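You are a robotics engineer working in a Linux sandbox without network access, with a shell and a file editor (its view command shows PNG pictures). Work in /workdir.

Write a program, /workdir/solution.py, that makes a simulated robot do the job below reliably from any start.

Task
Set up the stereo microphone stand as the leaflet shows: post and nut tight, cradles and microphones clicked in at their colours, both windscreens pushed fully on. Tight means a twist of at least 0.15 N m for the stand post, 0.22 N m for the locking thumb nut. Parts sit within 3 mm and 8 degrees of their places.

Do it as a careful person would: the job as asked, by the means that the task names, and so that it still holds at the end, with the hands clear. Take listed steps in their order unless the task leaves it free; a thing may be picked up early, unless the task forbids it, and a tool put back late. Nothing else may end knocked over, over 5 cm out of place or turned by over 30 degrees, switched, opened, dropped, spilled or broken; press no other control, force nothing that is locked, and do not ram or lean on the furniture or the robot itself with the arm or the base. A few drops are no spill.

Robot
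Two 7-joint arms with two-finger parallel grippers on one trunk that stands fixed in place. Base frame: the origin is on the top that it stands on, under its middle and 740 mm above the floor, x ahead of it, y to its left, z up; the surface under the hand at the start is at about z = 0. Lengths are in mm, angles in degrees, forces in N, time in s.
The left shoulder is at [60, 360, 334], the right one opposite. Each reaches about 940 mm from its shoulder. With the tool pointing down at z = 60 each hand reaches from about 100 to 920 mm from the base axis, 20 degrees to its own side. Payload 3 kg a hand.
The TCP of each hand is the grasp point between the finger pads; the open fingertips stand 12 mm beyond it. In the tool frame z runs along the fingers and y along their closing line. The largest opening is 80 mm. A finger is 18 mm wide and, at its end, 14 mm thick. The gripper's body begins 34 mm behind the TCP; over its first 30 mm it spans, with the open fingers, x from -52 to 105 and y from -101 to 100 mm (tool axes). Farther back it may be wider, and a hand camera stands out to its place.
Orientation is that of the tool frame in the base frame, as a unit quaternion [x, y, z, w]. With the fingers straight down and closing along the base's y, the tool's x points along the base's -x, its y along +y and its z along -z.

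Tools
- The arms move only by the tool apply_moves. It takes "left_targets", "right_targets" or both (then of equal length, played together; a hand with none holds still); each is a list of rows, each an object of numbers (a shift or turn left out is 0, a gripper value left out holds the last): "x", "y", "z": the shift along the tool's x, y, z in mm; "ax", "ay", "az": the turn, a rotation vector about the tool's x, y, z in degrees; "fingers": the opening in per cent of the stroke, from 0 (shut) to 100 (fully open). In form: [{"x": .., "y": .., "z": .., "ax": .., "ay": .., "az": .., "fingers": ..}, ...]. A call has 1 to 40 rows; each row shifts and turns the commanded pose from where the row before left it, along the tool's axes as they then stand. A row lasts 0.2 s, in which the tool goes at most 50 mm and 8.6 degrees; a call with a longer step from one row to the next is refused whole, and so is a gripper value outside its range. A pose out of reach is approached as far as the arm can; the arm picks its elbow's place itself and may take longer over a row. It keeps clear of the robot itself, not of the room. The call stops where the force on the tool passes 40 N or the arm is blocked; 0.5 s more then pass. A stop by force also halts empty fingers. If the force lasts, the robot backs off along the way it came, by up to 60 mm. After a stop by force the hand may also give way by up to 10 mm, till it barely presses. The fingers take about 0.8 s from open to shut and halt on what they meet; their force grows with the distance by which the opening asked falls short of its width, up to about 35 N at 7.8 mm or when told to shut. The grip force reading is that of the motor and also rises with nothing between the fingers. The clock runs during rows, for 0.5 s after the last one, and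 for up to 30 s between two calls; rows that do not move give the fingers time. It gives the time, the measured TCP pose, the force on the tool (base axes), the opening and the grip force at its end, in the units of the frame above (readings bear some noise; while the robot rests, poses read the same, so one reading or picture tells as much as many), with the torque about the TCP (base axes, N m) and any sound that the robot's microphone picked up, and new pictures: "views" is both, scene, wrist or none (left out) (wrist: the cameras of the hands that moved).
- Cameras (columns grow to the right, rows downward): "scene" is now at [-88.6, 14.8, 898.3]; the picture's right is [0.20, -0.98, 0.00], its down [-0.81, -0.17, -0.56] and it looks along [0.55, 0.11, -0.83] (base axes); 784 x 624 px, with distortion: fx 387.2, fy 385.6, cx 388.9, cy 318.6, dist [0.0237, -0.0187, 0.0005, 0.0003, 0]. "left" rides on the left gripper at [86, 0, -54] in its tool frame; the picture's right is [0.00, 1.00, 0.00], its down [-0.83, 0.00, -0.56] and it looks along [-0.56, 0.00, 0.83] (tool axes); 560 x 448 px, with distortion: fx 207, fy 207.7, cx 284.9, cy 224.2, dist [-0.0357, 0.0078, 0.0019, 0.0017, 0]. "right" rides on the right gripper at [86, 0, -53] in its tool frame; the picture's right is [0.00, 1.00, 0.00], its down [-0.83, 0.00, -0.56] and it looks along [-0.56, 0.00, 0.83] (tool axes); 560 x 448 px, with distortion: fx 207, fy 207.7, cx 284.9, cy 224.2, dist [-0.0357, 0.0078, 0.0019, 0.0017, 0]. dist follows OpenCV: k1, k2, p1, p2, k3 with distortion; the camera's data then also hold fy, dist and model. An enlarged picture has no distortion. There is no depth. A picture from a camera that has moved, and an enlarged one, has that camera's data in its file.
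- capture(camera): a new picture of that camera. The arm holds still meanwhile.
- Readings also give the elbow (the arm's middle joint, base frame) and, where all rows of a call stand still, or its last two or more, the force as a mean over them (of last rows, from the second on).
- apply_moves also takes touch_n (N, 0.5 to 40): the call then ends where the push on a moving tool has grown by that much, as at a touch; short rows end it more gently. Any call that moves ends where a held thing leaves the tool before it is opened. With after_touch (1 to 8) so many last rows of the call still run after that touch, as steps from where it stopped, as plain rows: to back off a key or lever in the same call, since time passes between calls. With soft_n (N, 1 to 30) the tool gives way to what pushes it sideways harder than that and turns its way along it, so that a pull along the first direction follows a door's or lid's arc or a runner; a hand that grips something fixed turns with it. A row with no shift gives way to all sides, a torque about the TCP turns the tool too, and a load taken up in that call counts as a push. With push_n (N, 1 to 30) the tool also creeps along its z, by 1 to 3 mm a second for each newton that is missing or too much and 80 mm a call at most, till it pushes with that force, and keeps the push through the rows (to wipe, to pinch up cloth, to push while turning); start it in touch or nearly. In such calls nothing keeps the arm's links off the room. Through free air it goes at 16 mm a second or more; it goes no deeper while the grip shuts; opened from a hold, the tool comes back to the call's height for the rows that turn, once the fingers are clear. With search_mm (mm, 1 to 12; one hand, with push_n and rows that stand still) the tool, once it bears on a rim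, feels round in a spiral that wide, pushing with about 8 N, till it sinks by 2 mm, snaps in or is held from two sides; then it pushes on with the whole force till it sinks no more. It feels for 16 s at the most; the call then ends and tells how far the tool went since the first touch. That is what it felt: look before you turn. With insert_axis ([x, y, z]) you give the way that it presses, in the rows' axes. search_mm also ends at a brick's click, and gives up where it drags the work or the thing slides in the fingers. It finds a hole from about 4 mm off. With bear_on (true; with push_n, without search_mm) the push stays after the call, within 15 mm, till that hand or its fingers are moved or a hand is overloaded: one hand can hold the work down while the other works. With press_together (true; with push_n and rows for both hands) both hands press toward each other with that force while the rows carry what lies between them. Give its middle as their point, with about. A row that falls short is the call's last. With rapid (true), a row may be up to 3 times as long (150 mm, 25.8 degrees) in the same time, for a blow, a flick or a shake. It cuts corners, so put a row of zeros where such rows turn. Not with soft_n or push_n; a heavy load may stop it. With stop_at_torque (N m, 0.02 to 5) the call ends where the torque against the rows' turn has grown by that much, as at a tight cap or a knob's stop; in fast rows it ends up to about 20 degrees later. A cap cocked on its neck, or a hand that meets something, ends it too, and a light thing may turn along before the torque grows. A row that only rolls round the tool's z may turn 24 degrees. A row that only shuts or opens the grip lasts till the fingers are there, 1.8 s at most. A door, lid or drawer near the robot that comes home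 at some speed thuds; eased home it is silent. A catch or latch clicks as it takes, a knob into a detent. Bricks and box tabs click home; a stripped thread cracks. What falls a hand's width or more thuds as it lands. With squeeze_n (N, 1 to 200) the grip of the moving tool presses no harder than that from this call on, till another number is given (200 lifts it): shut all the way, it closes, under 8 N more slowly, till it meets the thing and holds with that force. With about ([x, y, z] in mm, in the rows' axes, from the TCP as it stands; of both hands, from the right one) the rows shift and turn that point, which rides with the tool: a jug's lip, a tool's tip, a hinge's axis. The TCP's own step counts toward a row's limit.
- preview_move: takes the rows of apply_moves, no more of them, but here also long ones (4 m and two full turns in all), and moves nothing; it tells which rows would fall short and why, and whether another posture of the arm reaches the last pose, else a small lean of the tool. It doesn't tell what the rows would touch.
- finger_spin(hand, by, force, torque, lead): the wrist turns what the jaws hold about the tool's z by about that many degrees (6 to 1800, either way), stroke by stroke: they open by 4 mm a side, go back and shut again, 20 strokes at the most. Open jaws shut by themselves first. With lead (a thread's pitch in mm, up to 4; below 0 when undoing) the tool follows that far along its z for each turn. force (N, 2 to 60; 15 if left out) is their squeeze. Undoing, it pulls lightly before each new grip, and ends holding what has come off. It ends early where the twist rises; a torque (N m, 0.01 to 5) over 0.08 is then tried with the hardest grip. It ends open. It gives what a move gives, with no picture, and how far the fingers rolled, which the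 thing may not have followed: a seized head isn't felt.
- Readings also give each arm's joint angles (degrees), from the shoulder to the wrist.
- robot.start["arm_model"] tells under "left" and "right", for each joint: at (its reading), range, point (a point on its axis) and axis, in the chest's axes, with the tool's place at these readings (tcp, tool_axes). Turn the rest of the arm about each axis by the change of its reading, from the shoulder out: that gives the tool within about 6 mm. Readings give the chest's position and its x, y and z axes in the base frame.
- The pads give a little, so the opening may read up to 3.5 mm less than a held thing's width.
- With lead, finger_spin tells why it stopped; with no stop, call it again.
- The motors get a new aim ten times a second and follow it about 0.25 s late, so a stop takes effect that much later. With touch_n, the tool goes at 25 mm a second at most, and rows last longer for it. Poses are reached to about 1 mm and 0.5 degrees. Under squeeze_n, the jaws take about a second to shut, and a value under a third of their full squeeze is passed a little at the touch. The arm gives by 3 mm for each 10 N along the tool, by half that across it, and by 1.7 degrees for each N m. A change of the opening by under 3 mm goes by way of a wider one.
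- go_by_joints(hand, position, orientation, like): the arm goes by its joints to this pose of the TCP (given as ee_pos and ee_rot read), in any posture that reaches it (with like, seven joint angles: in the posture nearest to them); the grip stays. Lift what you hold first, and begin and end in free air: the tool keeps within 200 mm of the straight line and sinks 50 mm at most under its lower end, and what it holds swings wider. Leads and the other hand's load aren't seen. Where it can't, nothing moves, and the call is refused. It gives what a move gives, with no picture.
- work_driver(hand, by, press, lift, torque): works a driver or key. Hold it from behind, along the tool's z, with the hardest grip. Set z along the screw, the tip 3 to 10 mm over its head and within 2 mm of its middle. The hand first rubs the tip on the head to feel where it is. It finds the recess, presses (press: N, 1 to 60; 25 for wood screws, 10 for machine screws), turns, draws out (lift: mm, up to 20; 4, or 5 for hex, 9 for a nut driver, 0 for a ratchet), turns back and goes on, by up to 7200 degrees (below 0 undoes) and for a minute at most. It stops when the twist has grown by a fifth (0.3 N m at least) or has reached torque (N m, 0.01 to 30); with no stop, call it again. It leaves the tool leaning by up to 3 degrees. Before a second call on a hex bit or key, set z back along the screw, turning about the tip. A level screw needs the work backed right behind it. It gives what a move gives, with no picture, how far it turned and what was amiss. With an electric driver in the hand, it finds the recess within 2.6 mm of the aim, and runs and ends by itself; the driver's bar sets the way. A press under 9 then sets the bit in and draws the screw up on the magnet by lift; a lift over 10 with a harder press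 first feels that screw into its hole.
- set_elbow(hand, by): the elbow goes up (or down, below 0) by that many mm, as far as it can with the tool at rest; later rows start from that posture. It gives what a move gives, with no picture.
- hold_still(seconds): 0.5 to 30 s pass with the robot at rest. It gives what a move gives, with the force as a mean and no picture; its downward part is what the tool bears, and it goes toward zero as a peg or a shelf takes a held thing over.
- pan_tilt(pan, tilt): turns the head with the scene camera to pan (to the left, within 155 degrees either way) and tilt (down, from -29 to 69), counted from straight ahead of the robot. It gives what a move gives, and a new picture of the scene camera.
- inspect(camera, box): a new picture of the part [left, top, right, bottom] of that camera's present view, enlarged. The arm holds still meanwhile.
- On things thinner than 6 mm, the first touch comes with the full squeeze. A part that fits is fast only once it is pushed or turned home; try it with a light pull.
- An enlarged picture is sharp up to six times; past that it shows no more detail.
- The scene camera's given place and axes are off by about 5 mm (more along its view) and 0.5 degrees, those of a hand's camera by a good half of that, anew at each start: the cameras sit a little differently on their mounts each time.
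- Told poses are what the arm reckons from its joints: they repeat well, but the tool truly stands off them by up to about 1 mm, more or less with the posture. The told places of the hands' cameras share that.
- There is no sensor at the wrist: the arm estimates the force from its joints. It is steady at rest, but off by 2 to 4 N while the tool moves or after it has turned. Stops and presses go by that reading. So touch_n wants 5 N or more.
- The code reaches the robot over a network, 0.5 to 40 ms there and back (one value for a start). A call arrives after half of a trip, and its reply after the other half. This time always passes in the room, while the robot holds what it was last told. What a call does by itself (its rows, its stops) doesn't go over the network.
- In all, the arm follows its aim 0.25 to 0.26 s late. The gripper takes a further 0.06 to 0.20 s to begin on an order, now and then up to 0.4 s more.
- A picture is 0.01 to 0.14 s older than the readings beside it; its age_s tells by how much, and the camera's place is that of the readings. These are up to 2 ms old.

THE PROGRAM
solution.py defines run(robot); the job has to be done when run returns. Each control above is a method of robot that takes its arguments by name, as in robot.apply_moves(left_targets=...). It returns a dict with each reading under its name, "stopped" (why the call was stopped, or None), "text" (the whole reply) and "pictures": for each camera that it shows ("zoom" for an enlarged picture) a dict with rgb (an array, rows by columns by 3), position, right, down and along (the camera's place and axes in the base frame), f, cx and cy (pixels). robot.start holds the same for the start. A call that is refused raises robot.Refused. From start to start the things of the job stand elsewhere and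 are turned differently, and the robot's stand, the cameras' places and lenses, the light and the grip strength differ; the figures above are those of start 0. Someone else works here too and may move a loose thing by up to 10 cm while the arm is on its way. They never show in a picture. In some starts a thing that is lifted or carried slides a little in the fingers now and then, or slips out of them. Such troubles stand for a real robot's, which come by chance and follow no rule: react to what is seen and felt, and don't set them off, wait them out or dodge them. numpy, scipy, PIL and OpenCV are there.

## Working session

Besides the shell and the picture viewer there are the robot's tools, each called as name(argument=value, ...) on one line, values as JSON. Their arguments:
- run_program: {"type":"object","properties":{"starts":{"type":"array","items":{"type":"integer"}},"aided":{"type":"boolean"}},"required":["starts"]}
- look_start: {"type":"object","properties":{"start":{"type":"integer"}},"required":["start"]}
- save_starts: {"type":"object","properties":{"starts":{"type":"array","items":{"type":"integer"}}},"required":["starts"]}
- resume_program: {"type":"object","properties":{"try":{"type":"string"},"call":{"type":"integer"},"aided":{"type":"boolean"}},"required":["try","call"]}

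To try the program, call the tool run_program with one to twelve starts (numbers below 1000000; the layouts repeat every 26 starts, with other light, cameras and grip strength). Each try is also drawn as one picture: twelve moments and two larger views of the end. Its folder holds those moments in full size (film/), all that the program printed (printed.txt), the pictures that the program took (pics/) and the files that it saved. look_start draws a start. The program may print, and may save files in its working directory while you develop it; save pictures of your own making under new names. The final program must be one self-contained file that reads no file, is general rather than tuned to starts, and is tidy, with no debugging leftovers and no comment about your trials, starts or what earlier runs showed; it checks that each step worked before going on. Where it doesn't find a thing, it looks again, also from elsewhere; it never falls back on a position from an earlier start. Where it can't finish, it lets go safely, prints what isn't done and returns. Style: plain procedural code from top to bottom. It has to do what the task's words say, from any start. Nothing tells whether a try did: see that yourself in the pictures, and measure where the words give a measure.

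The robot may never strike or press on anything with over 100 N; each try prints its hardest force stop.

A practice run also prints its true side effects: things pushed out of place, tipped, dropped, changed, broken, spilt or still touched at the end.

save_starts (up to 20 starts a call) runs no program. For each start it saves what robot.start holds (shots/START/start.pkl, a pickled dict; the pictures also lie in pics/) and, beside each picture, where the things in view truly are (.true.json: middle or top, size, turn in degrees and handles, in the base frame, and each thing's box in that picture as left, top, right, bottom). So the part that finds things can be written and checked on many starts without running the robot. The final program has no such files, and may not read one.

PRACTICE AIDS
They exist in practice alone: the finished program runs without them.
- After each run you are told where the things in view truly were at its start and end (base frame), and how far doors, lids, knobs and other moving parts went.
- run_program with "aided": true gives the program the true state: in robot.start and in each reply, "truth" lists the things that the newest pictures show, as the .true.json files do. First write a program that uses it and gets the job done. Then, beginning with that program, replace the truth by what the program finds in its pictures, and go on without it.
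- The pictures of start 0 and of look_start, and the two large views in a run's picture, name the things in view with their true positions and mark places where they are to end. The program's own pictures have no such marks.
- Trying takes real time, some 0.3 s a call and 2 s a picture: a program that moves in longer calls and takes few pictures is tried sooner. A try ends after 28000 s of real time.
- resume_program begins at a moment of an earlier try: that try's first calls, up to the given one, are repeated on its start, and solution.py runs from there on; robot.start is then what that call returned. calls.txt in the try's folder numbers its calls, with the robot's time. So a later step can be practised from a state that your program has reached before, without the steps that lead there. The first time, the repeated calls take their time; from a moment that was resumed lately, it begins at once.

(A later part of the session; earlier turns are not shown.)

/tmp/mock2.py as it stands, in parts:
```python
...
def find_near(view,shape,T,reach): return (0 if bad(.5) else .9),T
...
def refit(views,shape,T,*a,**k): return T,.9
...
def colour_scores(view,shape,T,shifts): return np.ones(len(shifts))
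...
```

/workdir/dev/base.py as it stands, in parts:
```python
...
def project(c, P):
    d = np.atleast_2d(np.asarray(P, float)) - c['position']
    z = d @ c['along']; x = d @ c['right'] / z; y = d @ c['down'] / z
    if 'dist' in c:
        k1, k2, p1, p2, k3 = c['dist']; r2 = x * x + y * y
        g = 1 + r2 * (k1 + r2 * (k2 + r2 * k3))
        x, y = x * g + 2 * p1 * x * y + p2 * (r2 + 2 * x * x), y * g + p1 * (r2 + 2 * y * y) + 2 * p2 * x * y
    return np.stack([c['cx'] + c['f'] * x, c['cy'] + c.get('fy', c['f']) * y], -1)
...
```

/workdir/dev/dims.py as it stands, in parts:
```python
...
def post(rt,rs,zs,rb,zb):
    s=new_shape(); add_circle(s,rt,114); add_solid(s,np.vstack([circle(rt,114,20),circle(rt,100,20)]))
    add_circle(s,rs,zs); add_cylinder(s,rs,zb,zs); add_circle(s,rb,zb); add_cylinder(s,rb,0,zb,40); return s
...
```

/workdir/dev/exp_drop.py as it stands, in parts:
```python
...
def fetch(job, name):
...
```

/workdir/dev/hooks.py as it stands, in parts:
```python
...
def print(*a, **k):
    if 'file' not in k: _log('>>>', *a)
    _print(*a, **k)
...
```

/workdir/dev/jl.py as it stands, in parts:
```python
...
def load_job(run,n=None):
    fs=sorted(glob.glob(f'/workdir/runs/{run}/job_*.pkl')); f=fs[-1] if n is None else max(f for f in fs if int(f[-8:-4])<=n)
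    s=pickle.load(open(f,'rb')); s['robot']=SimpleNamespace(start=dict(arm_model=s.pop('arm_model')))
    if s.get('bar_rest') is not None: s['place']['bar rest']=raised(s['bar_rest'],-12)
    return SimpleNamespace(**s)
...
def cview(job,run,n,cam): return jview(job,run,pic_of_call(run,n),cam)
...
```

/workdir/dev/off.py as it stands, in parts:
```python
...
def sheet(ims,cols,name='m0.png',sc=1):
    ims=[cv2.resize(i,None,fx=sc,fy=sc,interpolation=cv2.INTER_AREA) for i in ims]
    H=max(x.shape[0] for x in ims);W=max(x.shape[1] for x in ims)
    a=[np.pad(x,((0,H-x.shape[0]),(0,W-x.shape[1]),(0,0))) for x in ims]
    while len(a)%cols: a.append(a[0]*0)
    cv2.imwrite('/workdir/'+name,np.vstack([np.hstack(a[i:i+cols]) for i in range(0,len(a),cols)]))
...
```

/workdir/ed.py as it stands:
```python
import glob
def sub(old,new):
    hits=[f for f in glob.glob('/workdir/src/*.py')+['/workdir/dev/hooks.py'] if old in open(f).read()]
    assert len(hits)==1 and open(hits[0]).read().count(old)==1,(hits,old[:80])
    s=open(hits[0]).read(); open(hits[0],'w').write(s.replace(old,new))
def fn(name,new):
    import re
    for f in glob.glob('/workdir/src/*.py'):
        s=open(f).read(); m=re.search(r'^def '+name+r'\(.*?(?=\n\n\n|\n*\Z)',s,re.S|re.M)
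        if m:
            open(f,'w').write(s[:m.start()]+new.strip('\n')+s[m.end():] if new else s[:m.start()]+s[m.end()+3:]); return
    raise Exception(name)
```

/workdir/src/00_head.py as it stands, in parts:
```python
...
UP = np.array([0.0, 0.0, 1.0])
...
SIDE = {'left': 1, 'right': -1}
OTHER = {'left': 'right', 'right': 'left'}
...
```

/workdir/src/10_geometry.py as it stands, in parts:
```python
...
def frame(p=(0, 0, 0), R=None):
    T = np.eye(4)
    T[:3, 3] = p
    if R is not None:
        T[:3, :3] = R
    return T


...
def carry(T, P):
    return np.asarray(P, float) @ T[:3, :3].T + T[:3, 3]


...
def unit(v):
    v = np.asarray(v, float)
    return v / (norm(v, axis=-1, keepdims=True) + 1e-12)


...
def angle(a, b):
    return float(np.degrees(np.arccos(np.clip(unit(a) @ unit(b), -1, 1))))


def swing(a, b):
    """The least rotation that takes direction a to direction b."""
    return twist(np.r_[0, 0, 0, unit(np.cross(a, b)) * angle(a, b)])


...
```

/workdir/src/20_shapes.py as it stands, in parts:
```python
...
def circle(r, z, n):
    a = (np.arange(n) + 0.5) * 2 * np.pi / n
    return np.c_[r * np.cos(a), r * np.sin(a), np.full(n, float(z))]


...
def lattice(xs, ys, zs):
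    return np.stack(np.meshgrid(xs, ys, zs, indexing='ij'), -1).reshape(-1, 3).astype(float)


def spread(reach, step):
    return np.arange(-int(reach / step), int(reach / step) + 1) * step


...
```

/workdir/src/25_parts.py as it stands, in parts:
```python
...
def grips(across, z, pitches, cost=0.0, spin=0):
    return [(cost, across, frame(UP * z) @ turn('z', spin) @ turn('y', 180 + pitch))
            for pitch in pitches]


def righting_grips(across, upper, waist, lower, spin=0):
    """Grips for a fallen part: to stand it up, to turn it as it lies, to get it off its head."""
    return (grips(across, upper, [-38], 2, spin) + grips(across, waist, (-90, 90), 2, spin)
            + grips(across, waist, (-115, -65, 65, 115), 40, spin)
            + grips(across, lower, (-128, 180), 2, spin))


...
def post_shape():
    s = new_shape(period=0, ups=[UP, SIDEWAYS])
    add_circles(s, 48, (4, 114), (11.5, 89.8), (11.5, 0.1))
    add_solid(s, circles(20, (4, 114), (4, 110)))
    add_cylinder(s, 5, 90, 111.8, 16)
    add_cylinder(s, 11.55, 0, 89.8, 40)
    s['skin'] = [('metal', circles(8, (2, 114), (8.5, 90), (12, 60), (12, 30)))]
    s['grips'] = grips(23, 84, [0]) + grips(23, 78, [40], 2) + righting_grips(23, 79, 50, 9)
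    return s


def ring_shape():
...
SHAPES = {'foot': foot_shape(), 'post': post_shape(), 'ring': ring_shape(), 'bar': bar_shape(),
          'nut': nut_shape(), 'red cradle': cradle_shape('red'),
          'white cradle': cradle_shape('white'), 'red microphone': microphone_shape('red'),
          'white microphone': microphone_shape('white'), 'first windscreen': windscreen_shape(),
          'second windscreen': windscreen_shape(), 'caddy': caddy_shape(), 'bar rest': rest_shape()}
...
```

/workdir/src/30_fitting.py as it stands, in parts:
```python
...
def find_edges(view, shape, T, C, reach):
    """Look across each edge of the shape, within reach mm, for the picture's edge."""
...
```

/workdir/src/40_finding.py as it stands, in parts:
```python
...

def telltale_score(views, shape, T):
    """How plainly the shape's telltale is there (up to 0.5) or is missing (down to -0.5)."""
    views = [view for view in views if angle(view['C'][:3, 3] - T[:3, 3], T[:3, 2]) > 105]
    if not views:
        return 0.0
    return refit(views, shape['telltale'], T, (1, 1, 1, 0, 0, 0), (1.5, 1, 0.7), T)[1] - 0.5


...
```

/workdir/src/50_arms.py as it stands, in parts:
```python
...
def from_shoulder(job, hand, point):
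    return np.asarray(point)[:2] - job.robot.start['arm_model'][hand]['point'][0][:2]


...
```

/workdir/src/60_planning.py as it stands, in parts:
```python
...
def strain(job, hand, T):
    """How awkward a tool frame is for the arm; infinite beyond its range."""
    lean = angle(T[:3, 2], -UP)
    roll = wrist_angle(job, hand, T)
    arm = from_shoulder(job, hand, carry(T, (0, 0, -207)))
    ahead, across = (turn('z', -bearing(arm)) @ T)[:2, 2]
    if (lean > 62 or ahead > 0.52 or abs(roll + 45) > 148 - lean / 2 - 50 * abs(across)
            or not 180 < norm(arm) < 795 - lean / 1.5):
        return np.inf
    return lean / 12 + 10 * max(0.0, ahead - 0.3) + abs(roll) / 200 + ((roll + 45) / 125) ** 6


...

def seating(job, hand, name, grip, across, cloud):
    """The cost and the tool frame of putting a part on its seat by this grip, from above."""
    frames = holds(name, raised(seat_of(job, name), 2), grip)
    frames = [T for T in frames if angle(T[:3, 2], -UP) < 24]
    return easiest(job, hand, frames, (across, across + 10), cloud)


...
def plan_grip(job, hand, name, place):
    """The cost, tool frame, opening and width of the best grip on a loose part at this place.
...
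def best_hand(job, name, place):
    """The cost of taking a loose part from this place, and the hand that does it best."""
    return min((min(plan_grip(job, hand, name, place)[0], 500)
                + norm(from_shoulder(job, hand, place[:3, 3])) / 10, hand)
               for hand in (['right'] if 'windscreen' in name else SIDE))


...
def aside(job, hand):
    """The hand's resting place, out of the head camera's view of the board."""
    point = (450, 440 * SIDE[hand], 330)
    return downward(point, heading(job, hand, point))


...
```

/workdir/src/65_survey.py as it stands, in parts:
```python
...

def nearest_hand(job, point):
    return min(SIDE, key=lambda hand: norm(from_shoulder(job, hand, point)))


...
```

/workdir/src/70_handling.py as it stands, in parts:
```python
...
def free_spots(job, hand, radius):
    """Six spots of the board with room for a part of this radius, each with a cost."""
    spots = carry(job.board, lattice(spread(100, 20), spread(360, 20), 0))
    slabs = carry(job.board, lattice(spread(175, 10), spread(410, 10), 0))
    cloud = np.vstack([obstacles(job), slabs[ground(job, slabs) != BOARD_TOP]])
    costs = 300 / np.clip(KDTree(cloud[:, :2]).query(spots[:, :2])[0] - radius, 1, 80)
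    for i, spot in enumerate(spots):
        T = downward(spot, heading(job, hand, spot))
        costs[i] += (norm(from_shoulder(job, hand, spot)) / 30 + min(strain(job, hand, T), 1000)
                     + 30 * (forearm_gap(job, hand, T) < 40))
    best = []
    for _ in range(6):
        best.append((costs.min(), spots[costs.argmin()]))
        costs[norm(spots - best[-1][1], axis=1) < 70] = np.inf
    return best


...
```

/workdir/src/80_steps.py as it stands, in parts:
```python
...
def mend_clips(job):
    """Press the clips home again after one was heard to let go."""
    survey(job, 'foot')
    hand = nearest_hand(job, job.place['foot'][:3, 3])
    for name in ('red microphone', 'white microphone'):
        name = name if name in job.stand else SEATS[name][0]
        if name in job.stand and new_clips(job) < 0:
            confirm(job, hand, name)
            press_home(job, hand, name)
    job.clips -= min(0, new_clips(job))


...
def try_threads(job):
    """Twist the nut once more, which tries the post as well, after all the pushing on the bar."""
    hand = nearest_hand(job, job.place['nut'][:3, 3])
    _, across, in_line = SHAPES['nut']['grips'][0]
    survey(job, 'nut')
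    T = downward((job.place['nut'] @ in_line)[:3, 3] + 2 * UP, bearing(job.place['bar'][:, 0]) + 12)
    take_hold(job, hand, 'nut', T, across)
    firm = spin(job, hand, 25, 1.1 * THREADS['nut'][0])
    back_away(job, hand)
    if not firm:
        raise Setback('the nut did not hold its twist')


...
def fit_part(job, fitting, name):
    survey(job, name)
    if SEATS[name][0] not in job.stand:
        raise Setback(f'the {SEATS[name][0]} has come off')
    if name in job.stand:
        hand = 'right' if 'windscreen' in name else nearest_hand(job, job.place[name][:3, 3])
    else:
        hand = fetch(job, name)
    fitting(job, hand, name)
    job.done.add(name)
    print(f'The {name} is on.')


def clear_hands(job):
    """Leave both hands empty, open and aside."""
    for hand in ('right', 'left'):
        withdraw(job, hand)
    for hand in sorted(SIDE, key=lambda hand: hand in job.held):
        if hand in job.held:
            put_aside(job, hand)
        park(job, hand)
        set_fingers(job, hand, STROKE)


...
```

```bash
cd /workdir && for f in $(grep -l "left the tool\|slipped" runs/*/log.txt runs/*/printed.txt | grep log.txt); do echo -n "$(echo $f | cut -d/ -f2): "; awk '/=====/{p=$4" "$5} /! .*left the tool/{printf "%s; ",p}' $f; echo; done; ls runs | wc -l; python3 - <<'E'
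import cv2,numpy as np,glob
ims=[]
for s in (99,100,101,102,103,107):
    f=sorted(glob.glob(f'/workdir/runs/032_start{s}/fit_*near_post.jpg'))
    print(s,[x.split('_')[-3] for x in f])
E
ls runs/032_start99/film | head -20
```

```text
029_start62: red cradle; 
029_start67: white microphone; 
029_start69: post real; nut real; 
029_start70: red cradle; 
030_start81: red cradle; 
031_start85: white cradle; 
031_start86: nut real; red microphone; 
031_start88: red microphone; 
88
99 ['0008', '0040', '0042', '0060', '0082', '0084', '0092', '0094', '0101', '0123', '0125', '0132', '0154', '0156', '0163', '0165', '0172', '0174']
100 ['0008', '0040', '0042', '0060', '0082', '0084', '0105', '0129', '0138', '0140', '0150', '0152', '0159', '0161', '0168', '0190', '0192', '0201', '0223', '0225']
101 ['0008', '0040', '0042', '0059', '0061', '0068', '0070', '0077', '0079', '0086', '0088', '0095', '0097', '0104', '0106']
102 ['0008', '0041', '0043', '0062', '0084', '0086', '0096', '0118', '0120', '0127', '0149', '0151', '0158', '0180', '0182', '0189', '0211', '0213', '0222']
103 ['0008', '0040', '0042', '0063', '0065', '0072', '0074', '0081', '0083', '0090', '0092', '0099', '0101', '0108', '0110']
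107 ['0009', '0043', '0045', '0066', '0068', '0075', '0077', '0084', '0086', '0093', '0095', '0104', '0113']
00_0s.png
01_40s.png
02_64s.png
03_78s.png
04_122s.png
05_136s.png
06_192s.png
07_238s.png
08_337s.png
09_415s.png
10_516s.png
11_577s.png
```

```bash
cd /workdir && python3 - <<'E'
exec(open('/workdir/dev/jl.py').read())
ims=[]
for s in (99,100,101,102,103,107):
    f=sorted(glob.glob(f'/workdir/runs/032_start{s}/fit_*near_post.jpg'))
    ims.append(cv2.imread(f[-1]))
sheet(ims,3,sc=0.9)
E
for s in 99 100 101 102 103 107; do echo "-- $s"; sed -n '/DROP post/,$p' runs/032_start$s/log.txt | grep "TRUE.*post\|>>>" | grep -v "Not done\|calls" | sed -E 's/.*(post\[[^ ]*).*/\1/; s/.*Setback: the//' | tr '\n' ' ' | cut -c1-600; echo; done; grep -A12 "left the tool" runs/029_start69/log.txt | grep -o "post\[[^ ]*" | head -3
```

```text
-- 99
[53 133s] >>> Setback: (dropped the post). post[312,-118,15]/-13/96  right hand has no room to take the post.  right hand has no room to take the post.  post is not where it was.  right hand has no room to take the post.  right hand has no room to take the post.  right hand has no room to take the post. 

-- 100
[52 130s] >>> Setback: (dropped the post). post[398,-23,23]/-160/95  post has moved. post[408,93,21]/-37/90  post has moved.  post is not where it was.  post is not where it was.  post has moved.  right hand has no room to take the post. 

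-- 101
[52 126s] >>> Setback: (dropped the post). post[376,-149,12]/-180/90  right hand has no room to take the post.  right hand has no room to take the post.  right hand has no room to take the post.  right hand has no room to take the post.  right hand has no room to take the post.  right hand has no room to take the post. 

-- 102
[55 134s] >>> Setback: (dropped the post). post[320,-194,15]/-23/97  post has moved.  left hand has no room to take the post.  right hand has no room to take the post.  post is not where it was.  right hand has no room to take the post.  right hand has no room to take the post. 

-- 103
[55 134s] >>> Setback: (dropped the post). post[377,-142,12]/2/90  right hand has no room to take the post.  right hand has no room to take the post.  right hand has no room to take the post.  right hand has no room to take the post.  right hand has no room to take the post.  right hand has no room to take the post. 

-- 107
[59 133s] >>> Setback: (dropped the post). post[397,-56,21]/49/90  right hand has no room to take the post.  right hand has no room to take the post.  right hand has no room to take the post.  right hand has no room to take the post.  right hand has no room to take the post.  right hand has no room to take the post. 
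```

View /workdir/m0.png

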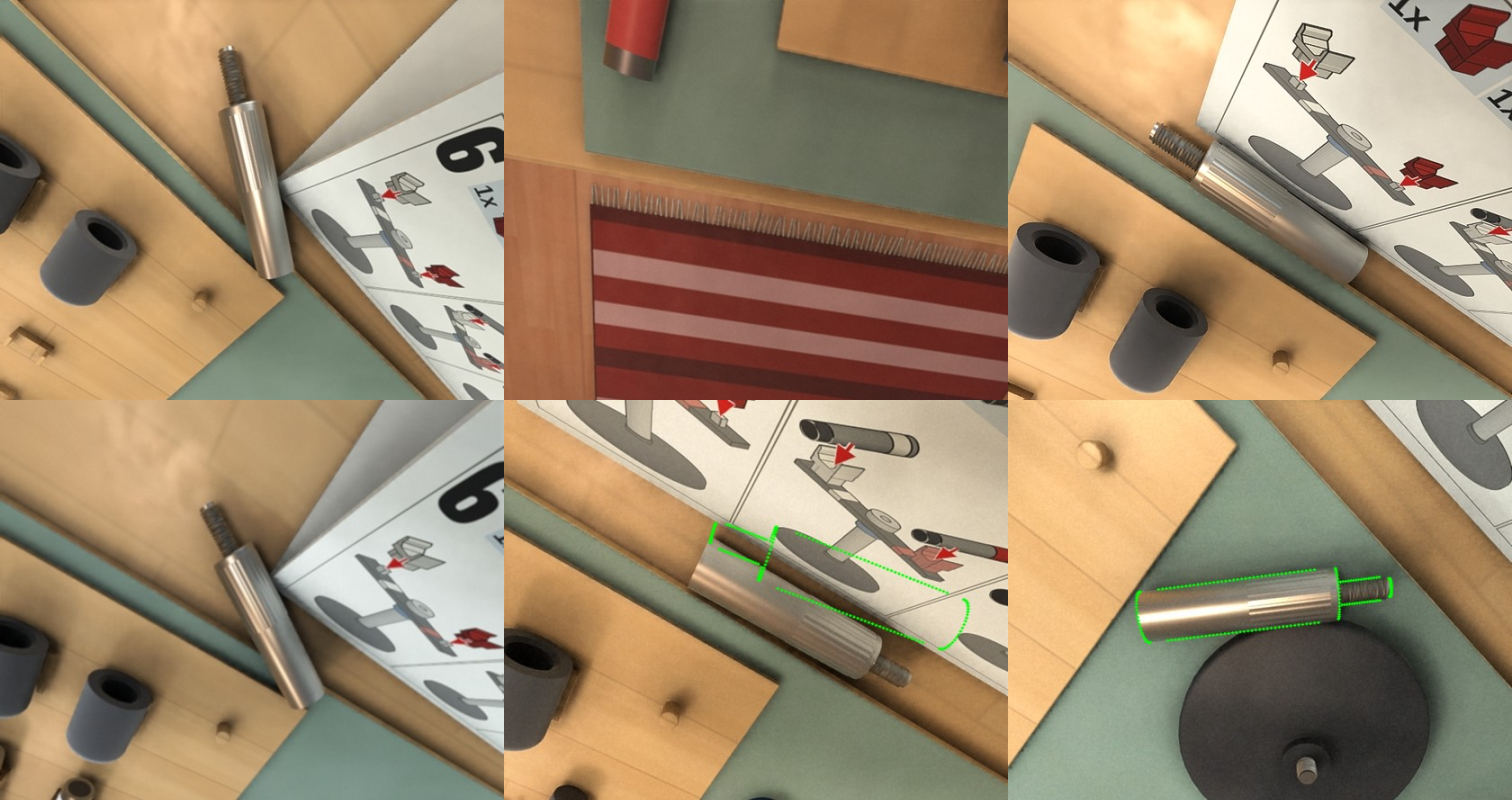

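```bash
cd /workdir && sed -n '/white cradle is on/,/white microphone is on/p' runs/032_start108/log.txt | grep -v "near\|refused" | cut -c1-210 | head -40; n=$(grep "does not reach" runs/032_start108/log.txt | head -1 | sed -E 's/\[([0-9]+).*/\1/'); awk -v n=$n '$1>=n-4 && $1<=n+9' runs/032_start108/trace.txt | cut -c1-200; grep -A3 "left the tool" runs/029_start69/log.txt | head -5 | cut -c1-200; grep -o "post\[[^ ]*" runs/029_start69/log.txt | head -4;  grep "near post" runs/029_start69/log.txt | head -4 | cut -c1-150
```

```text
[394 913s] >>> The white cradle is on.
[394 913s] ===== red microphone real 2403
[400 918s]   TRUE crad[432,96,166]/156/0
[402 933s]   plan red microphone right 34.2 [ 564.8 -341.7   23.2] z[ 0.01  0.02 -1.  ] xb-116.5 (40, 20) 0.8s
[404 936s]   plan red microphone right 31.4 [ 564.4 -341.2   23. ] z[ 0.  0. -1.] xb-116.8 (40, 20) 0.5s
[409 944s]   closed 19.0 [-0.43 -0.09 -0.15 -0.06  0.16 -0.28] [0.2, 1.4, -0.7]
[411 945s]   close red microphone 1 0.92 [ 563.7 -341.6   83.4] z[ 0.45  0.89 -0.  ] xb62.5 d [ 0.  -0.5  0.7  0.   0.1  0.2] 0.2s
[422 985s]   feed 20 -1 -> -0.8 [507.2 293.1  23.8] z[-0. -0. -1.] xb55.6 [-0.7, -2.2, -1.9]
[425 992s]   ! apply_moves ['right hand out of reach, approached as far as the arm can: row 5 (row 5: the arm would meet the other arm; short by 15.0 mm and 0.0 degrees)']
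[425 992s] >>> Setback: the right arm does not reach [507. 293. 330.].
[427 994s]   ! apply_moves ['stopped in row 2 (right hand): the force on the tool passed its limit at 40 N (the readings are from after the stop); the commanded pose is now the measured one']
[427 994s] >>> Setback: the right arm was stopped in row 2 (right hand): the force on the tool passed its limit at 40 N (the readings are from after the stop); the commanded pose is now the measured one.
[427 994s] ===== white microphone real 2588
[427 994s] ===== red microphone real 2588
[427 994s] ===== white microphone real 2589
[427 994s] ===== red microphone real 2590
[430 997s]   ! apply_moves ['stopped in row 2 (right hand): the force on the tool passed its limit at 40 N (the readings are from after the stop); the commanded pose is now the measured one']
[430 997s] >>> Setback: the right arm was stopped in row 2 (right hand): the force on the tool passed its limit at 40 N (the readings are from after the stop); the commanded pose is now the measured one.
[434 1008s] ===== white microphone real 2601
[438 1008s]   TRUE micr[506,292,19]/145/169
[440 1019s]   plan white microphone right 7.6 [ 507.1 -134.6   28. ] z[-0.  0. -1.] xb-50.7 (40, 20) 1.7s
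[442 1024s]   plan white microphone right 7.4 [ 506.9 -134.8   28. ] z[-0.  0. -1.] xb-50.6 (40, 20) 1.8s
[446 1032s]   closed 19.0 [ 0.16 -0.12 -0.21 -0.15 -0.03 -0.12] [-0.3, -0.3, 0.2]
[452 1038s]   close white cradle 2 0.76 [431.4  97.1 144.8] z[ 0. -0.  1.] xb-23.8 d [-0.9  0.8 -3.2  0.  -0.   0.4] 0.2s
[453 1038s]   close white microphone 1 0.93 [407.2 107.3 216.2] z[-0.42 -0.91  0.01] xb38.0 d [-0.3  0.2  1.  -0.   0.5  0.3] 0.2s
[464 1050s]   feed 15 0.5 -> 1.5 [445.  127.  182.2] z[ 0.    0.01 -1.  ] xb-113.5 [-0.8, 1.7, 1.4]
[470 1056s]   close white cradle 2 0.89 [431.9  95.8 146.8] z[ 0. -0.  1.] xb-24.1 d [ 0.5 -1.3  2.  -0.  -0.  -0.2] 0.3s
[470 1056s]   close white microphone 2 0.76 [431.4  95.7 179. ] z[-0.41 -0.91  0.01] xb57.1 d [ 0.2 -0.5  0.3 -0.6  0.3 -0.2] 0.5s
[470 1056s]   CONFIRM white microphone [-0.28  0.45 -0.5 ]
[483 1074s]   lean 8.5 [ 0.3   0.94 -1.03] [0.5, 1.6, 13.2]
[490 1080s]   close white microphone 2 0.73 [432.1  95.4 178.6] z[-0.41 -0.91  0.  ] xb48.6 d [ 0.6 -0.3 -0.2  0.3 -0.1  0.1] 0.5s
[494 1086s]   closed 19.0 [-0.41  0.06  0.12 -0.17 -0.09  0.09] [-0.7, -0.6, 0.8]
[502 1100s]   close white cradle 2 0.80 [431.9  96.2 147.5] z[ 0. -0.  1.] xb-24.4 d [ 0.   0.5  0.7 -0.   0.  -0.4] 0.4s
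[506 1105s]   closed 31.6 [ 0.04  0.17 -0.31  0.02 -0.07 -0.1 ] [0.9, -1.0, -0.3]
[507 1109s]   ! apply_moves ['heard: pop']
[513 1117s]   close bar 2 0.77 [500.5  65.9 139. ] z[-0.  0.  1.] xb-23.9 d [-0.7 -0.7 -0.1  0.  -0.   0.3] 0.5s
[514 1117s]   close white cradle 1 0.93 [420.5  71.6 182.6] z[-0. -0.  1.] xb155.7 d [ 0.   0.7 -0.2  0.1 -0.  -0.3] 0.1s
[523 1128s]   ! apply_moves ['heard: snap']
[523 1128s]   feed 13 -2.5 -> -0.4 [432.1  96.9 171.1] z[-0. -0. -1.] xb-24.2 [-2.0, 0.9, 3.6]
[529 1134s]   close white cradle 2 0.74 [431.8  96.4 147.3] z[-0. -0.  1.] xb-24.4 d [ 0.1  0.4 -0.2  0.1  0.  -0.4] 0.4s
421 984.3 apply_ r [507.  293.3  25.4] yaw -124.5 lean 0.1 F [-0.5 -1.3 -3.5] w 19.0 27.8 j [  42.   78.   33.   43.  -36.   66. -170.] e [ 272. -111.  330.]
422 985.4 apply_ r [507.3 293.3  23.3] yaw -124.5 lean 0.2 F [-0.7 -2.2 -1.9] w 19.0 27.7 j [  42.   79.   33.   43.  -36.   66. -170.] e [ 271. -111.  328.]
423 986.7 apply_ r [507.3 293.2  23.3] yaw -124.5 lean 0.2 F [-0.4 -1.5 -3. ] w 30.9 0.0 j [  42.   79.   33.   43.  -36.   66. -170.] e [ 271. -111.  328.]
424 988.0 apply_ r [506.7 293.5  70.8] yaw -124.5 lean 0.2 F [ 0.6 -0.4 -3.3] w 30.9 0.1 j [  40.   73.   34.   48.  -35.   67. -169.] e [ 277. -118.  363.]
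425 991.6 apply_ r [503.9 283.6 252.1] yaw -125.2 lean 3.9 F [  6.    1.4 -30.4] w 30.9 0.1 j [  46.   66.   34.   30.  -32.   92. -173.] e [ 247. -101.  402.]
426 993.2 apply_ l [451.4 439.4 343.1] yaw 10.3 lean 5.0 F [-5.  -0.2 28.7] w 79.9 0.0 j [-10. -28.  -3. 145.   4.  61.  -4.] e [-13. 352. 652.]
427 994.1 apply_ r [502.6 277.4 254.1] yaw -127.7 lean 5.2 F [-0.2 -0.9 -1.7] w 30.9 0.0 j [  44.   63.   34.   35.  -32.   92. -169.] e [ 251. -108.  415.]
428 995.2 go_by_ l [450.8 440.2 336. ] yaw 11.4 lean 2.4 F [-1.5  3.1 13.8] w 79.9 0.1 j [-10. -27.  -2. 145.   2.  61.  -2.] e [ -7. 350. 654.]
429 996.4 apply_ l [450.8 440.3 335.5] yaw 11.3 lean 2.4 F [-1.7  3.6 12.8] w 79.9 0.1 j [-10. -26.  -2. 145.   2.  61.  -2.] e [ -7. 351. 654.]
430 997.3 apply_ r [500.4 261.2 248. ] yaw -132.5 lean 6.5 F [-0.4 -1.8 -1.7] w 30.9 0.0 j [  40.   57.   35.   48.  -31.   88. -163.] e [ 263. -131.  448.]
431 998.4 apply_ l [451.2 439.1 334.9] yaw 11.4 lean 1.8 F [0.9 0.5 0.2] w 79.9 0.0 j [-10. -26.  -2. 145.   1.  61.  -1.] e [ -6. 350. 654.]
432 1005.0 apply_ r [ 449.7 -439.6  330.1] yaw -11.7 lean 0.3 F [2.5 5.2 2.3] w 30.9 0.0 j [-28. -27.  15. 146.   8.  61.  -6.] e [   5. -306.  651.]
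433 1006.2 go_by_ r [ 449.9 -440.2  330.7] yaw -11.5 lean 0.3 F [2.1 5.6 2.9] w 30.9 0.1 j [-11. -26.  -1. 146.  -1.  60.   0.] e [  -5. -349.  654.]
434 1007.9 apply_ r [ 449.9 -440.1  330.6] yaw -11.5 lean 0.3 F [2.2 5.5 2.8] w 79.9 0.0 j [-11. -26.  -1. 146.  -1.  60.   0.] e [  -5. -349.  654.]
[54 129s]   ! apply_moves ['stopped in row 1 (right hand): the held thing left the tool; the commanded pose is now the measured one']
[54 129s] >>> Setback: the right arm stopped: stopped in row 1 (right hand): the held thing left the tool; the commanded pose is now the measured one.
[57 135s] ===== post real 723
[60 135s]   TRUE 
[61 135s]   afresh post [ 401.7 -169.1   14. ] z[0. 0. 1.] xb-0.0 [0.72, 0.69, 0.62, 0.62, 0.6] 18.4s
post[402,-170,71]/90/0
post[519,-4,96]/104/0
[42 116s]   near post 0.73 [ 402.5 -169.9   12. ] z[ 0. -0.  1.] xb-0.0 moved [ 0.8 -1.4 -2. ]
[63 157s]   near post 0.73 [ 402.8 -170.4   11.3] z[-0.  0.  1.] xb-0.0 moved [ 1.  -1.4 -2.7]
```

```bash
cd /workdir && python3 - <<'E'
import json,glob
for s in range(26):
    th={}
    for f in glob.glob(f'shots/{s}/pics/*.true.json'):
        j=json.load(open(f)); j=j if isinstance(j,list) else j.get('things',j)
        for t in j: th[t['name']]=t
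    l=th.get('microphone stand leaflet'); b=th.get('microphone project board')
    if l and b: print(s,[round(a-c) for a,c in zip(l['centre'],b['centre'])],l.get('size'),l['yaw'],b['yaw'],end=' | ')
E
```

```text
1 [-290, 27, 128] [420.0, 193.0, 265.0] 89.0 90.0 | 2 [-282, 51, 128] [420.0, 193.0, 265.0] 90.0 90.0 | 3 [-296, 17, 128] [420.0, 193.0, 265.0] 94.0 90.0 | 4 [-275, 58, 128] [420.0, 193.0, 265.0] 90.0 90.0 | 7 [-290, -24, 128] [420.0, 193.0, 265.0] 90.0 90.0 | 8 [-279, 9, 128] [420.0, 193.0, 265.0] 89.0 90.0 | 9 [-298, 17, 128] [420.0, 193.0, 265.0] 89.0 89.0 | 12 [-294, 43, 128] [420.0, 193.0, 265.0] 94.0 90.0 | 15 [-289, 16, 128] [420.0, 193.0, 265.0] 87.0 90.0 | 17 [-299, -50, 128] [420.0, 193.0, 265.0] 92.0 90.0 | 23 [-281, -53, 128] [420.0, 193.0, 265.0] 92.0 90.0 | 
```

View /workdir/runs/032_start103/film/11_409s.png

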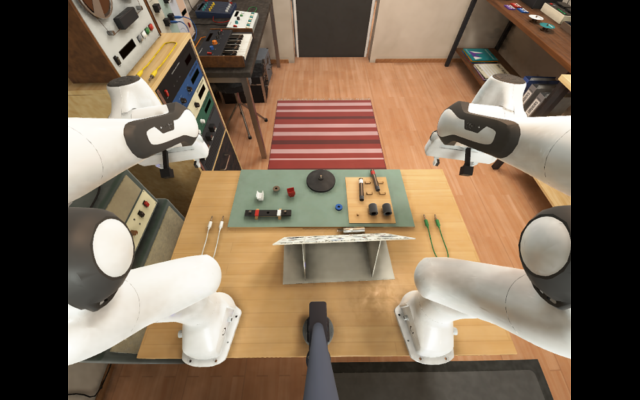

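```bash
cd /workdir && PYTHONPATH=/workdir python3 - <<'E'
from ed import *
fn('telltale_score','''def telltale_score(views, shape, T):
    """How plainly the shape's telltale is there (up to 0.5) or is missing (down to -0.5)."""
    return max((refit([view], shape['telltale'], T, (1, 1, 1, 0, 0, 0), (1.5, 1, 0.7), T)[1] - 0.5
                for view in views if angle(view['C'][:3, 3] - T[:3, 3], T[:3, 2]) > 105), default=0)
''')
sub('''            or not 180 < norm(arm) < 795 - lean / 1.5):
''','''            or not 180 < norm(arm) < 795 - lean / 1.5
            or norm((T - aside(job, OTHER[hand]))[:2, 3]) < 245):
''')
sub('''    """How awkward a tool frame is for the arm; infinite beyond its range."""''','''    """How awkward a tool frame is for the arm; infinite out of range or near the other hand."""''')
sub('''    frames = [T for T in frames if angle(T[:3, 2], -UP) < 24]
''','''    frames = [T for T in frames if angle(T[:3, 2], -UP) < 24 and hand in fitters(name)]
''')
sub('''def seating(job''','''def fitters(name):
    """The hands that can put a part on; the microphones' heads point to the right."""
    return ['right'] if 'windscreen' in name else list(SIDE)


def seating(job''')
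sub('''               for hand in (['right'] if 'windscreen' in name else SIDE))''','''               for hand in SIDE)''')
sub('''def nearest_hand(job, point):
    return min(SIDE, key=lambda hand: norm(from_shoulder(job, hand, point)))
''','''def nearest_hand(job, name):
    point = job.place[name][:3, 3]
    return min(fitters(name), key=lambda hand: norm(from_shoulder(job, hand, point)))
''')
sub("nearest_hand(job, job.place['foot'][:3, 3])","nearest_hand(job, 'foot')")
sub("nearest_hand(job, job.place['nut'][:3, 3])","nearest_hand(job, 'nut')")
sub('''    if name in job.stand:
        hand = 'right' if 'windscreen' in name else nearest_hand(job, job.place[name][:3, 3])
    else:
        hand = fetch(job, name)
''','''    hand = nearest_hand(job, name) if name in job.stand else fetch(job, name)
''')
sub('''    spots = carry(job.board, lattice(spread(100, 20), spread(360, 20), 0))
''','''    spots = carry(job.board, lattice(spread(100, 20), spread(360, 20), 0))
    spots = spots[SIDE[hand] * spots[:, 1] > -130]
''')
sub('''    for hand in sorted(SIDE, key=lambda hand: hand in job.held):
''','''    for hand in sorted(SIDE, key=lambda hand: (hand in job.held, SIDE[hand] * job.aim[hand][1, 3])):
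''')
sub('''    s['grips'] = grips(23, 84, [0]) + grips(23, 78, [40], 2) + righting_grips(23, 79, 50, 9)
''','''    s['grips'] = grips(23, 84, [0]) + grips(23, 78, [40], 2) + righting_grips(23, 79, 50, 9)
    for z in (6, 20, 35, 65, 82):
        s['grips'] += grips(23, z, (-115, -90, -65, 65, 90, 115), 40 + abs(z - 50))
''')
E
cat > dev/tpost.py <<'E'
exec(open('/workdir/dev/jl.py').read())
import re
for s in (99,100,101,102,103,107):
    run=f'032_start{s}'
    L=open(f'/workdir/runs/{run}/log.txt').read()
    true=np.array(eval(re.findall(r'post(\[[^\]]*\])',L)[-1]))
    c=[(float(m[0]),np.array(m[1].split(),float),np.array(m[2].split(),float)) for m in re.findall(r'near post (\S+) \[([^\]]*)\] z\[([^\]]*)\]',L)]
    c=[x for x in c if norm(x[1]+57*x[2]-true)<8]
    print(s,true,[x[0] for x in c],end=' ')
    if not c: print(); continue
    _,p,z=max(c,key=lambda x:x[0]); job=load_job(run); job.bad_grips=[]
    P=job.place['post']=frame(p)@swing(UP,z)
    for hand in SIDE:
        t=time.process_time(); cost,T,op,ac=plan_grip(job,hand,'post',P)
        print(hand,round(cost) if T is not None else None, None if T is None else (carry(inv(P),T[:3,3]).round(),round(angle(T[:3,2],-UP))),op,round(time.process_time()-t),end='; ')
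    print()
E
timeout 560 python3 dev/tpost.py
```

```text
99 [ 312 -118   15] [0.36, 0.39, 0.45, 0.47, 0.36] left None None None 7; right None None None 8; 
100 [408  93  21] [0.61, 0.37, 0.51, 0.56, 0.31, 0.44, 0.63, 0.39, 0.52, 0.54, 0.33, 0.63, 0.38, 0.47, 0.5, 0.34, 0.63, 0.34, 0.46, 0.7, 0.63, 0.31, 0.77, 0.66] left None None None 9; right None None None 9; 
101 [ 376 -149   12] [0.69, 0.56, 0.67, 0.53, 0.65, 0.58, 0.7, 0.57, 0.55, 0.72, 0.57, 0.51, 0.71, 0.55, 0.69, 0.55] left None None None 8; right None None None 7; 
102 [ 320 -194   15] [0.47, 0.57, 0.71] left None None None 7; right None None None 7; 
103 [ 377 -142   12] [0.59, 0.9, 0.56, 0.55, 0.89, 0.61, 0.61, 0.9, 0.57, 0.57, 0.94, 0.6, 0.6, 0.91, 0.59, 0.6, 0.94] left None None None 7; right None None None 8; 
107 [397 -56  21] [0.56, 0.58, 0.88, 0.6, 0.88, 0.57, 0.89, 0.49, 0.58, 0.89, 0.89, 0.87] left 288 (array([ 4., -3., 20.]), 4) 38.0 9; right 288 (array([ 4., -3., 20.]), 27) 42.0 9; 
```

```bash
cd /workdir && sed -n '/DROP post/,$p' runs/032_start100/log.txt | grep "afresh post\|plan\|>>>\|near post 0.[6-9]" | cut -c1-160 | head -36; python3 - <<'E'
exec(open('/workdir/dev/jl.py').read())
ims=[]
for s,n in ((100,84),(100,129),(100,140),(99,84),(102,86),(102,120)):
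    run=f'032_start{s}'; job=load_job(run,n); ims.append(cv2.imread(f'/workdir/runs/{run}/fit_{n:04d}_near_post.jpg'))
sheet(ims,3,sc=0.8)
E
```

```text
[52 130s] >>> Setback: (dropped the post).
[60 136s]   afresh post None [0.52, 0.49, 0.46, 0.43, 0.42] 37.7s
[82 190s]   near post 0.73 [392.8 -84.6  24.1] z[ 0.04  1.   -0.07] xb87.4 moved [-1.7 -1.3 -0. ]
[82 190s]   near post 0.69 [395.5 -84.2  24.6] z[ 0.04  1.   -0.05] xb87.5 moved [-1.3 -3.9  1.6]
[82 190s]   near post 0.69 [394.8 -81.8  22.6] z[ 0.04  1.   -0.05] xb87.6 moved [ 0.1 -1.4 -0.6]
[82 190s]   afresh post [392.8 -84.6  24.1] z[ 0.04  1.   -0.07] xb87.4 [0.73, 0.69, 0.69, 0.58, 0.55] 90.9s
[84 223s]   near post 0.79 [395.6 -81.3  23.4] z[ 0.03  1.   -0.05] xb87.7 moved [ 2.3  3.4 -0. ]
[84 223s]   near post 0.79 [395.4 -81.4  24.4] z[ 0.04  1.   -0.06] xb87.7 moved [-1.7 -1.1  0.5]
[84 223s]   afresh post [395.6 -81.3  23.4] z[ 0.03  1.   -0.05] xb87.7 [0.79, 0.3, 0.26, 0.25, 0.12] 6.3s
[84 223s]   plan post right 68.5 [397.3 -31.4  23.5] z[-0.   -0.05 -1.  ] xb-92.0 (43, 23) 0.2s
[86 231s]   plan post right 68.6 [396.8 -31.6  24.2] z[-0.  -0.1 -1. ] xb-92.4 (43, 23) 0.1s
[105 263s]   afresh post [424.3  51.1  19.4] z[-0.66 -0.75 -0.02] xb-131.7 [0.59, 0.45, 0.41, 0.4] 8.2s
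[105 263s]   plan post right 66.9 [391.1  13.8  23.2] z[ 0.01  0.01 -1.  ] xb-131.7 (43, 23) 0.1s
[107 272s]   plan post right 66.7 [390.8  14.   23.1] z[-0.01 -0.01 -1.  ] xb-131.8 (43, 23) 0.1s
[129 312s]   near post 0.72 [425.8   6.2  20.3] z[-0.74  0.67 -0.02] xb138.0 moved [-2.4 -1.3 -1.3]
[129 312s]   afresh post [425.8   6.2  20.3] z[-0.74  0.67 -0.02] xb138.0 [0.72, 0.42, 0.39, 0.39, 0.21] 7.8s
[129 312s]   plan post left 67.3 [388.6  39.6  23.2] z[ 0.02 -0.01 -1.  ] xb138.1 (43, 23) 0.1s
[131 322s] >>> Setback: the post has moved.
[138 328s]   near post 0.61 [443.2 137.9  20.4] z[-0.6 -0.8  0. ] xb53.3 moved [-0.6 -1.2  0. ]
[138 328s]   afresh post [443.2 137.9  20.4] z[-0.6 -0.8  0. ] xb53.3 [0.61, 0.51, 0.46, 0.46, 0.43] 36.4s
[140 361s]   afresh post [438.7 140.5  22.5] z[-0.6  -0.8  -0.06] xb-127.3 [0.56, 0.37, 0.31] 5.2s
[140 361s]   plan post left 64.3 [408.7 100.6  23.5] z[ 0.03  0.05 -1.  ] xb53.1 (43, 23) 0.1s
[142 370s] >>> Setback: the post has moved.
[150 378s]   near post 0.63 [444.3 139.3  20.4] z[-0.6 -0.8  0. ] xb53.3 moved [0.5 0.3 0. ]
[150 378s]   afresh post [444.3 139.3  20.4] z[-0.6 -0.8  0. ] xb53.3 [0.63, 0.48, 0.45, 0.43, 0.42] 36.6s
[152 411s]   afresh post None [0.54, 0.34, 0.33, 0.19] 4.9s
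[152 411s] >>> Setback: the post is not where it was.
[159 421s]   near post 0.63 [444.3 139.3  20.4] z[-0.6 -0.8 -0. ] xb-126.8 moved [0.5 0.3 0. ]
[159 421s]   afresh post [444.3 139.3  20.4] z[-0.6 -0.8 -0. ] xb-126.8 [0.63, 0.5, 0.47, 0.46, 0.43] 34.7s
[161 454s]   afresh post None [0.5, 0.34, 0.31, 0.19] 5.0s
[161 454s] >>> Setback: the post is not where it was.
[168 464s]   near post 0.63 [444.3 139.3  20.4] z[-0.6 -0.8 -0. ] xb-126.9 moved [0.5 0.3 0. ]
[168 464s]   afresh post [444.3 139.3  20.4] z[-0.6 -0.8 -0. ] xb-126.9 [0.63, 0.49, 0.47, 0.46, 0.43] 36.1s
[190 518s]   near post 0.62 [ 673.4 -191.5   24.4] z[-0.01 -1.   -0.01] xb-90.7 moved [1.  3.1 3.3]
[190 518s]   near post 0.70 [443.3 136.1  19.3] z[-0.61 -0.8  -0.  ] xb-126.8 moved [-0.2 -6.1 -1.2]
[190 518s]   afresh post [ 673.4 -191.5   24.4] z[-0.01 -1.   -0.01] xb-90.7 [0.7, 0.62, 0.59, 0.57, 0.54] 88.4s
```

View /workdir/m0.png

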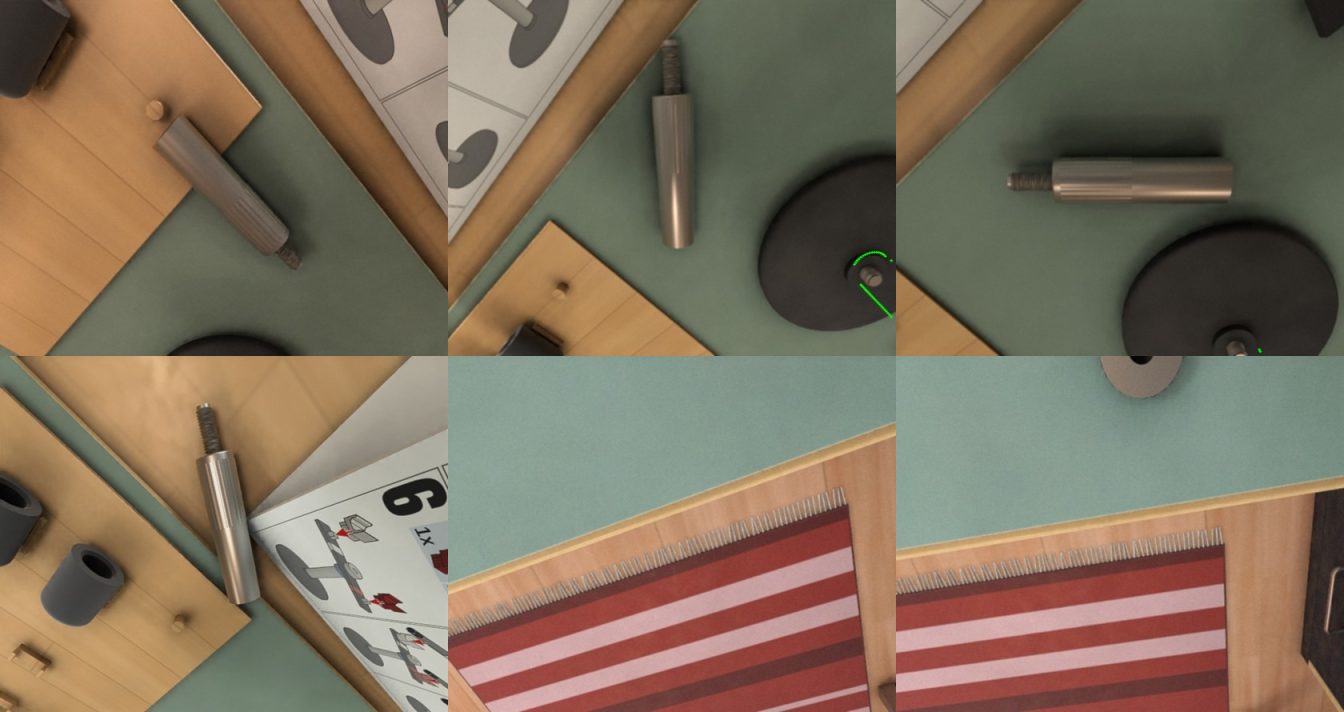

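```bash
cd /workdir && cat > /tmp/t.py <<'E'
exec(open('/workdir/dev/jl.py').read())
ims=[]
CASES=((100,140,'left',(441,139,20.5),(-.6,-.8,0)),(100,142,'left',(441,139,20.5),(-.6,-.8,0)),(100,131,'left',(425.8,6.2,20.5),(-.74,.67,0)),(100,107,'right',(424.3,51.1,20.5),(-.66,-.75,0)),(100,84,'right',(395.6,-81.3,23.4),(.03,1,-.05)),(99,84,'right',(367,-131,21),(-.97,.22,-.1)),)
for s,n,cam,p,z in CASES[:5]:
    run=f'032_start{s}'; job=load_job(run,n); v=cview(job,run,n,cam); sh=SHAPES['post']
    sure,T=find_near(v,sh,frame(p)@swing(UP,unit(z)),8)
    m=find_edges(v,sh,T,v['C'],0.7); u=project(v,carry(T,m['P'])); e=((u-m['at'])*m['n']).sum(1)/m['scale']; ok=m['weight']*(np.abs(e)<.15+.8/m['scale'])
    print(s,n,round(sure,2),ok.mean().round(2),colour_scores(v,sh,T,np.zeros((1,3))),T[:3,3],T[:3,2],end=' ')
    r=norm(m['P'][:,:2],axis=1).round(2); zz=m['P'][:,2]
    for nm,k in (('tip',zz>113.9),('top',(r==11.5)&(zz>80)),('bot',(r==11.5)&(zz<5)),('stud',r==5),('flank',r==11.55)): print(nm,k.sum(),ok[k].mean().round(2),end='; ')
    print()
    k=2; im=cv2.resize(v['rgb'][:,:,::-1].copy(),None,fx=k,fy=k,interpolation=cv2.INTER_CUBIC)
    for q,o in zip(u,ok): cv2.circle(im,tuple(np.round(((q+.5)*k-.5)*16).astype(int)),14,(0,255,0) if o>.5 else (0,0,255),-1,cv2.LINE_AA,4)
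    lo=np.maximum(u.min(0)*k-30,0).astype(int); hi=(u.max(0)*k+30).astype(int); c=im[lo[1]:hi[1],lo[0]:hi[0]]
    if c.shape[0]>c.shape[1]: c=cv2.rotate(c,0)
    ims.append(c)
sheet(ims[:4],2)
E
python3 /tmp/t.py
```

```text
100 140 0.55 0.59 [0.62] [438.79 140.28  22.02] [-0.6  -0.8  -0.05] tip 28 0.4; top 21 0.49; bot 21 0.39; stud 32 0.55; flank 80 0.74; 
100 142 0.73 0.73 [0.72] [442.54 137.11  19.25] [-0.61 -0.79  0.  ] tip 19 0.43; top 25 0.89; bot 48 0.71; stud 16 0.81; flank 80 0.74; 
100 131 0.06 0.14 [0.2] [423.38  14.05  23.72] [-0.78  0.62  0.01] tip 44 0.29; top 41 0.21; bot 25 0.03; stud 32 0.06; flank 80 0.09; 
100 107 0.34 0.44 [0.4] [424.28  51.53  19.68] [-0.67 -0.74 -0.04] tip 42 0.07; top 41 0.41; bot 25 0.76; stud 32 0.16; flank 80 0.66; 
100 84 0.78 0.76 [0.92] [395.59 -81.33  23.5 ] [ 0.03  1.   -0.05] tip 28 0.66; top 25 0.96; bot 41 0.76; stud 28 0.65; flank 80 0.78; 
```

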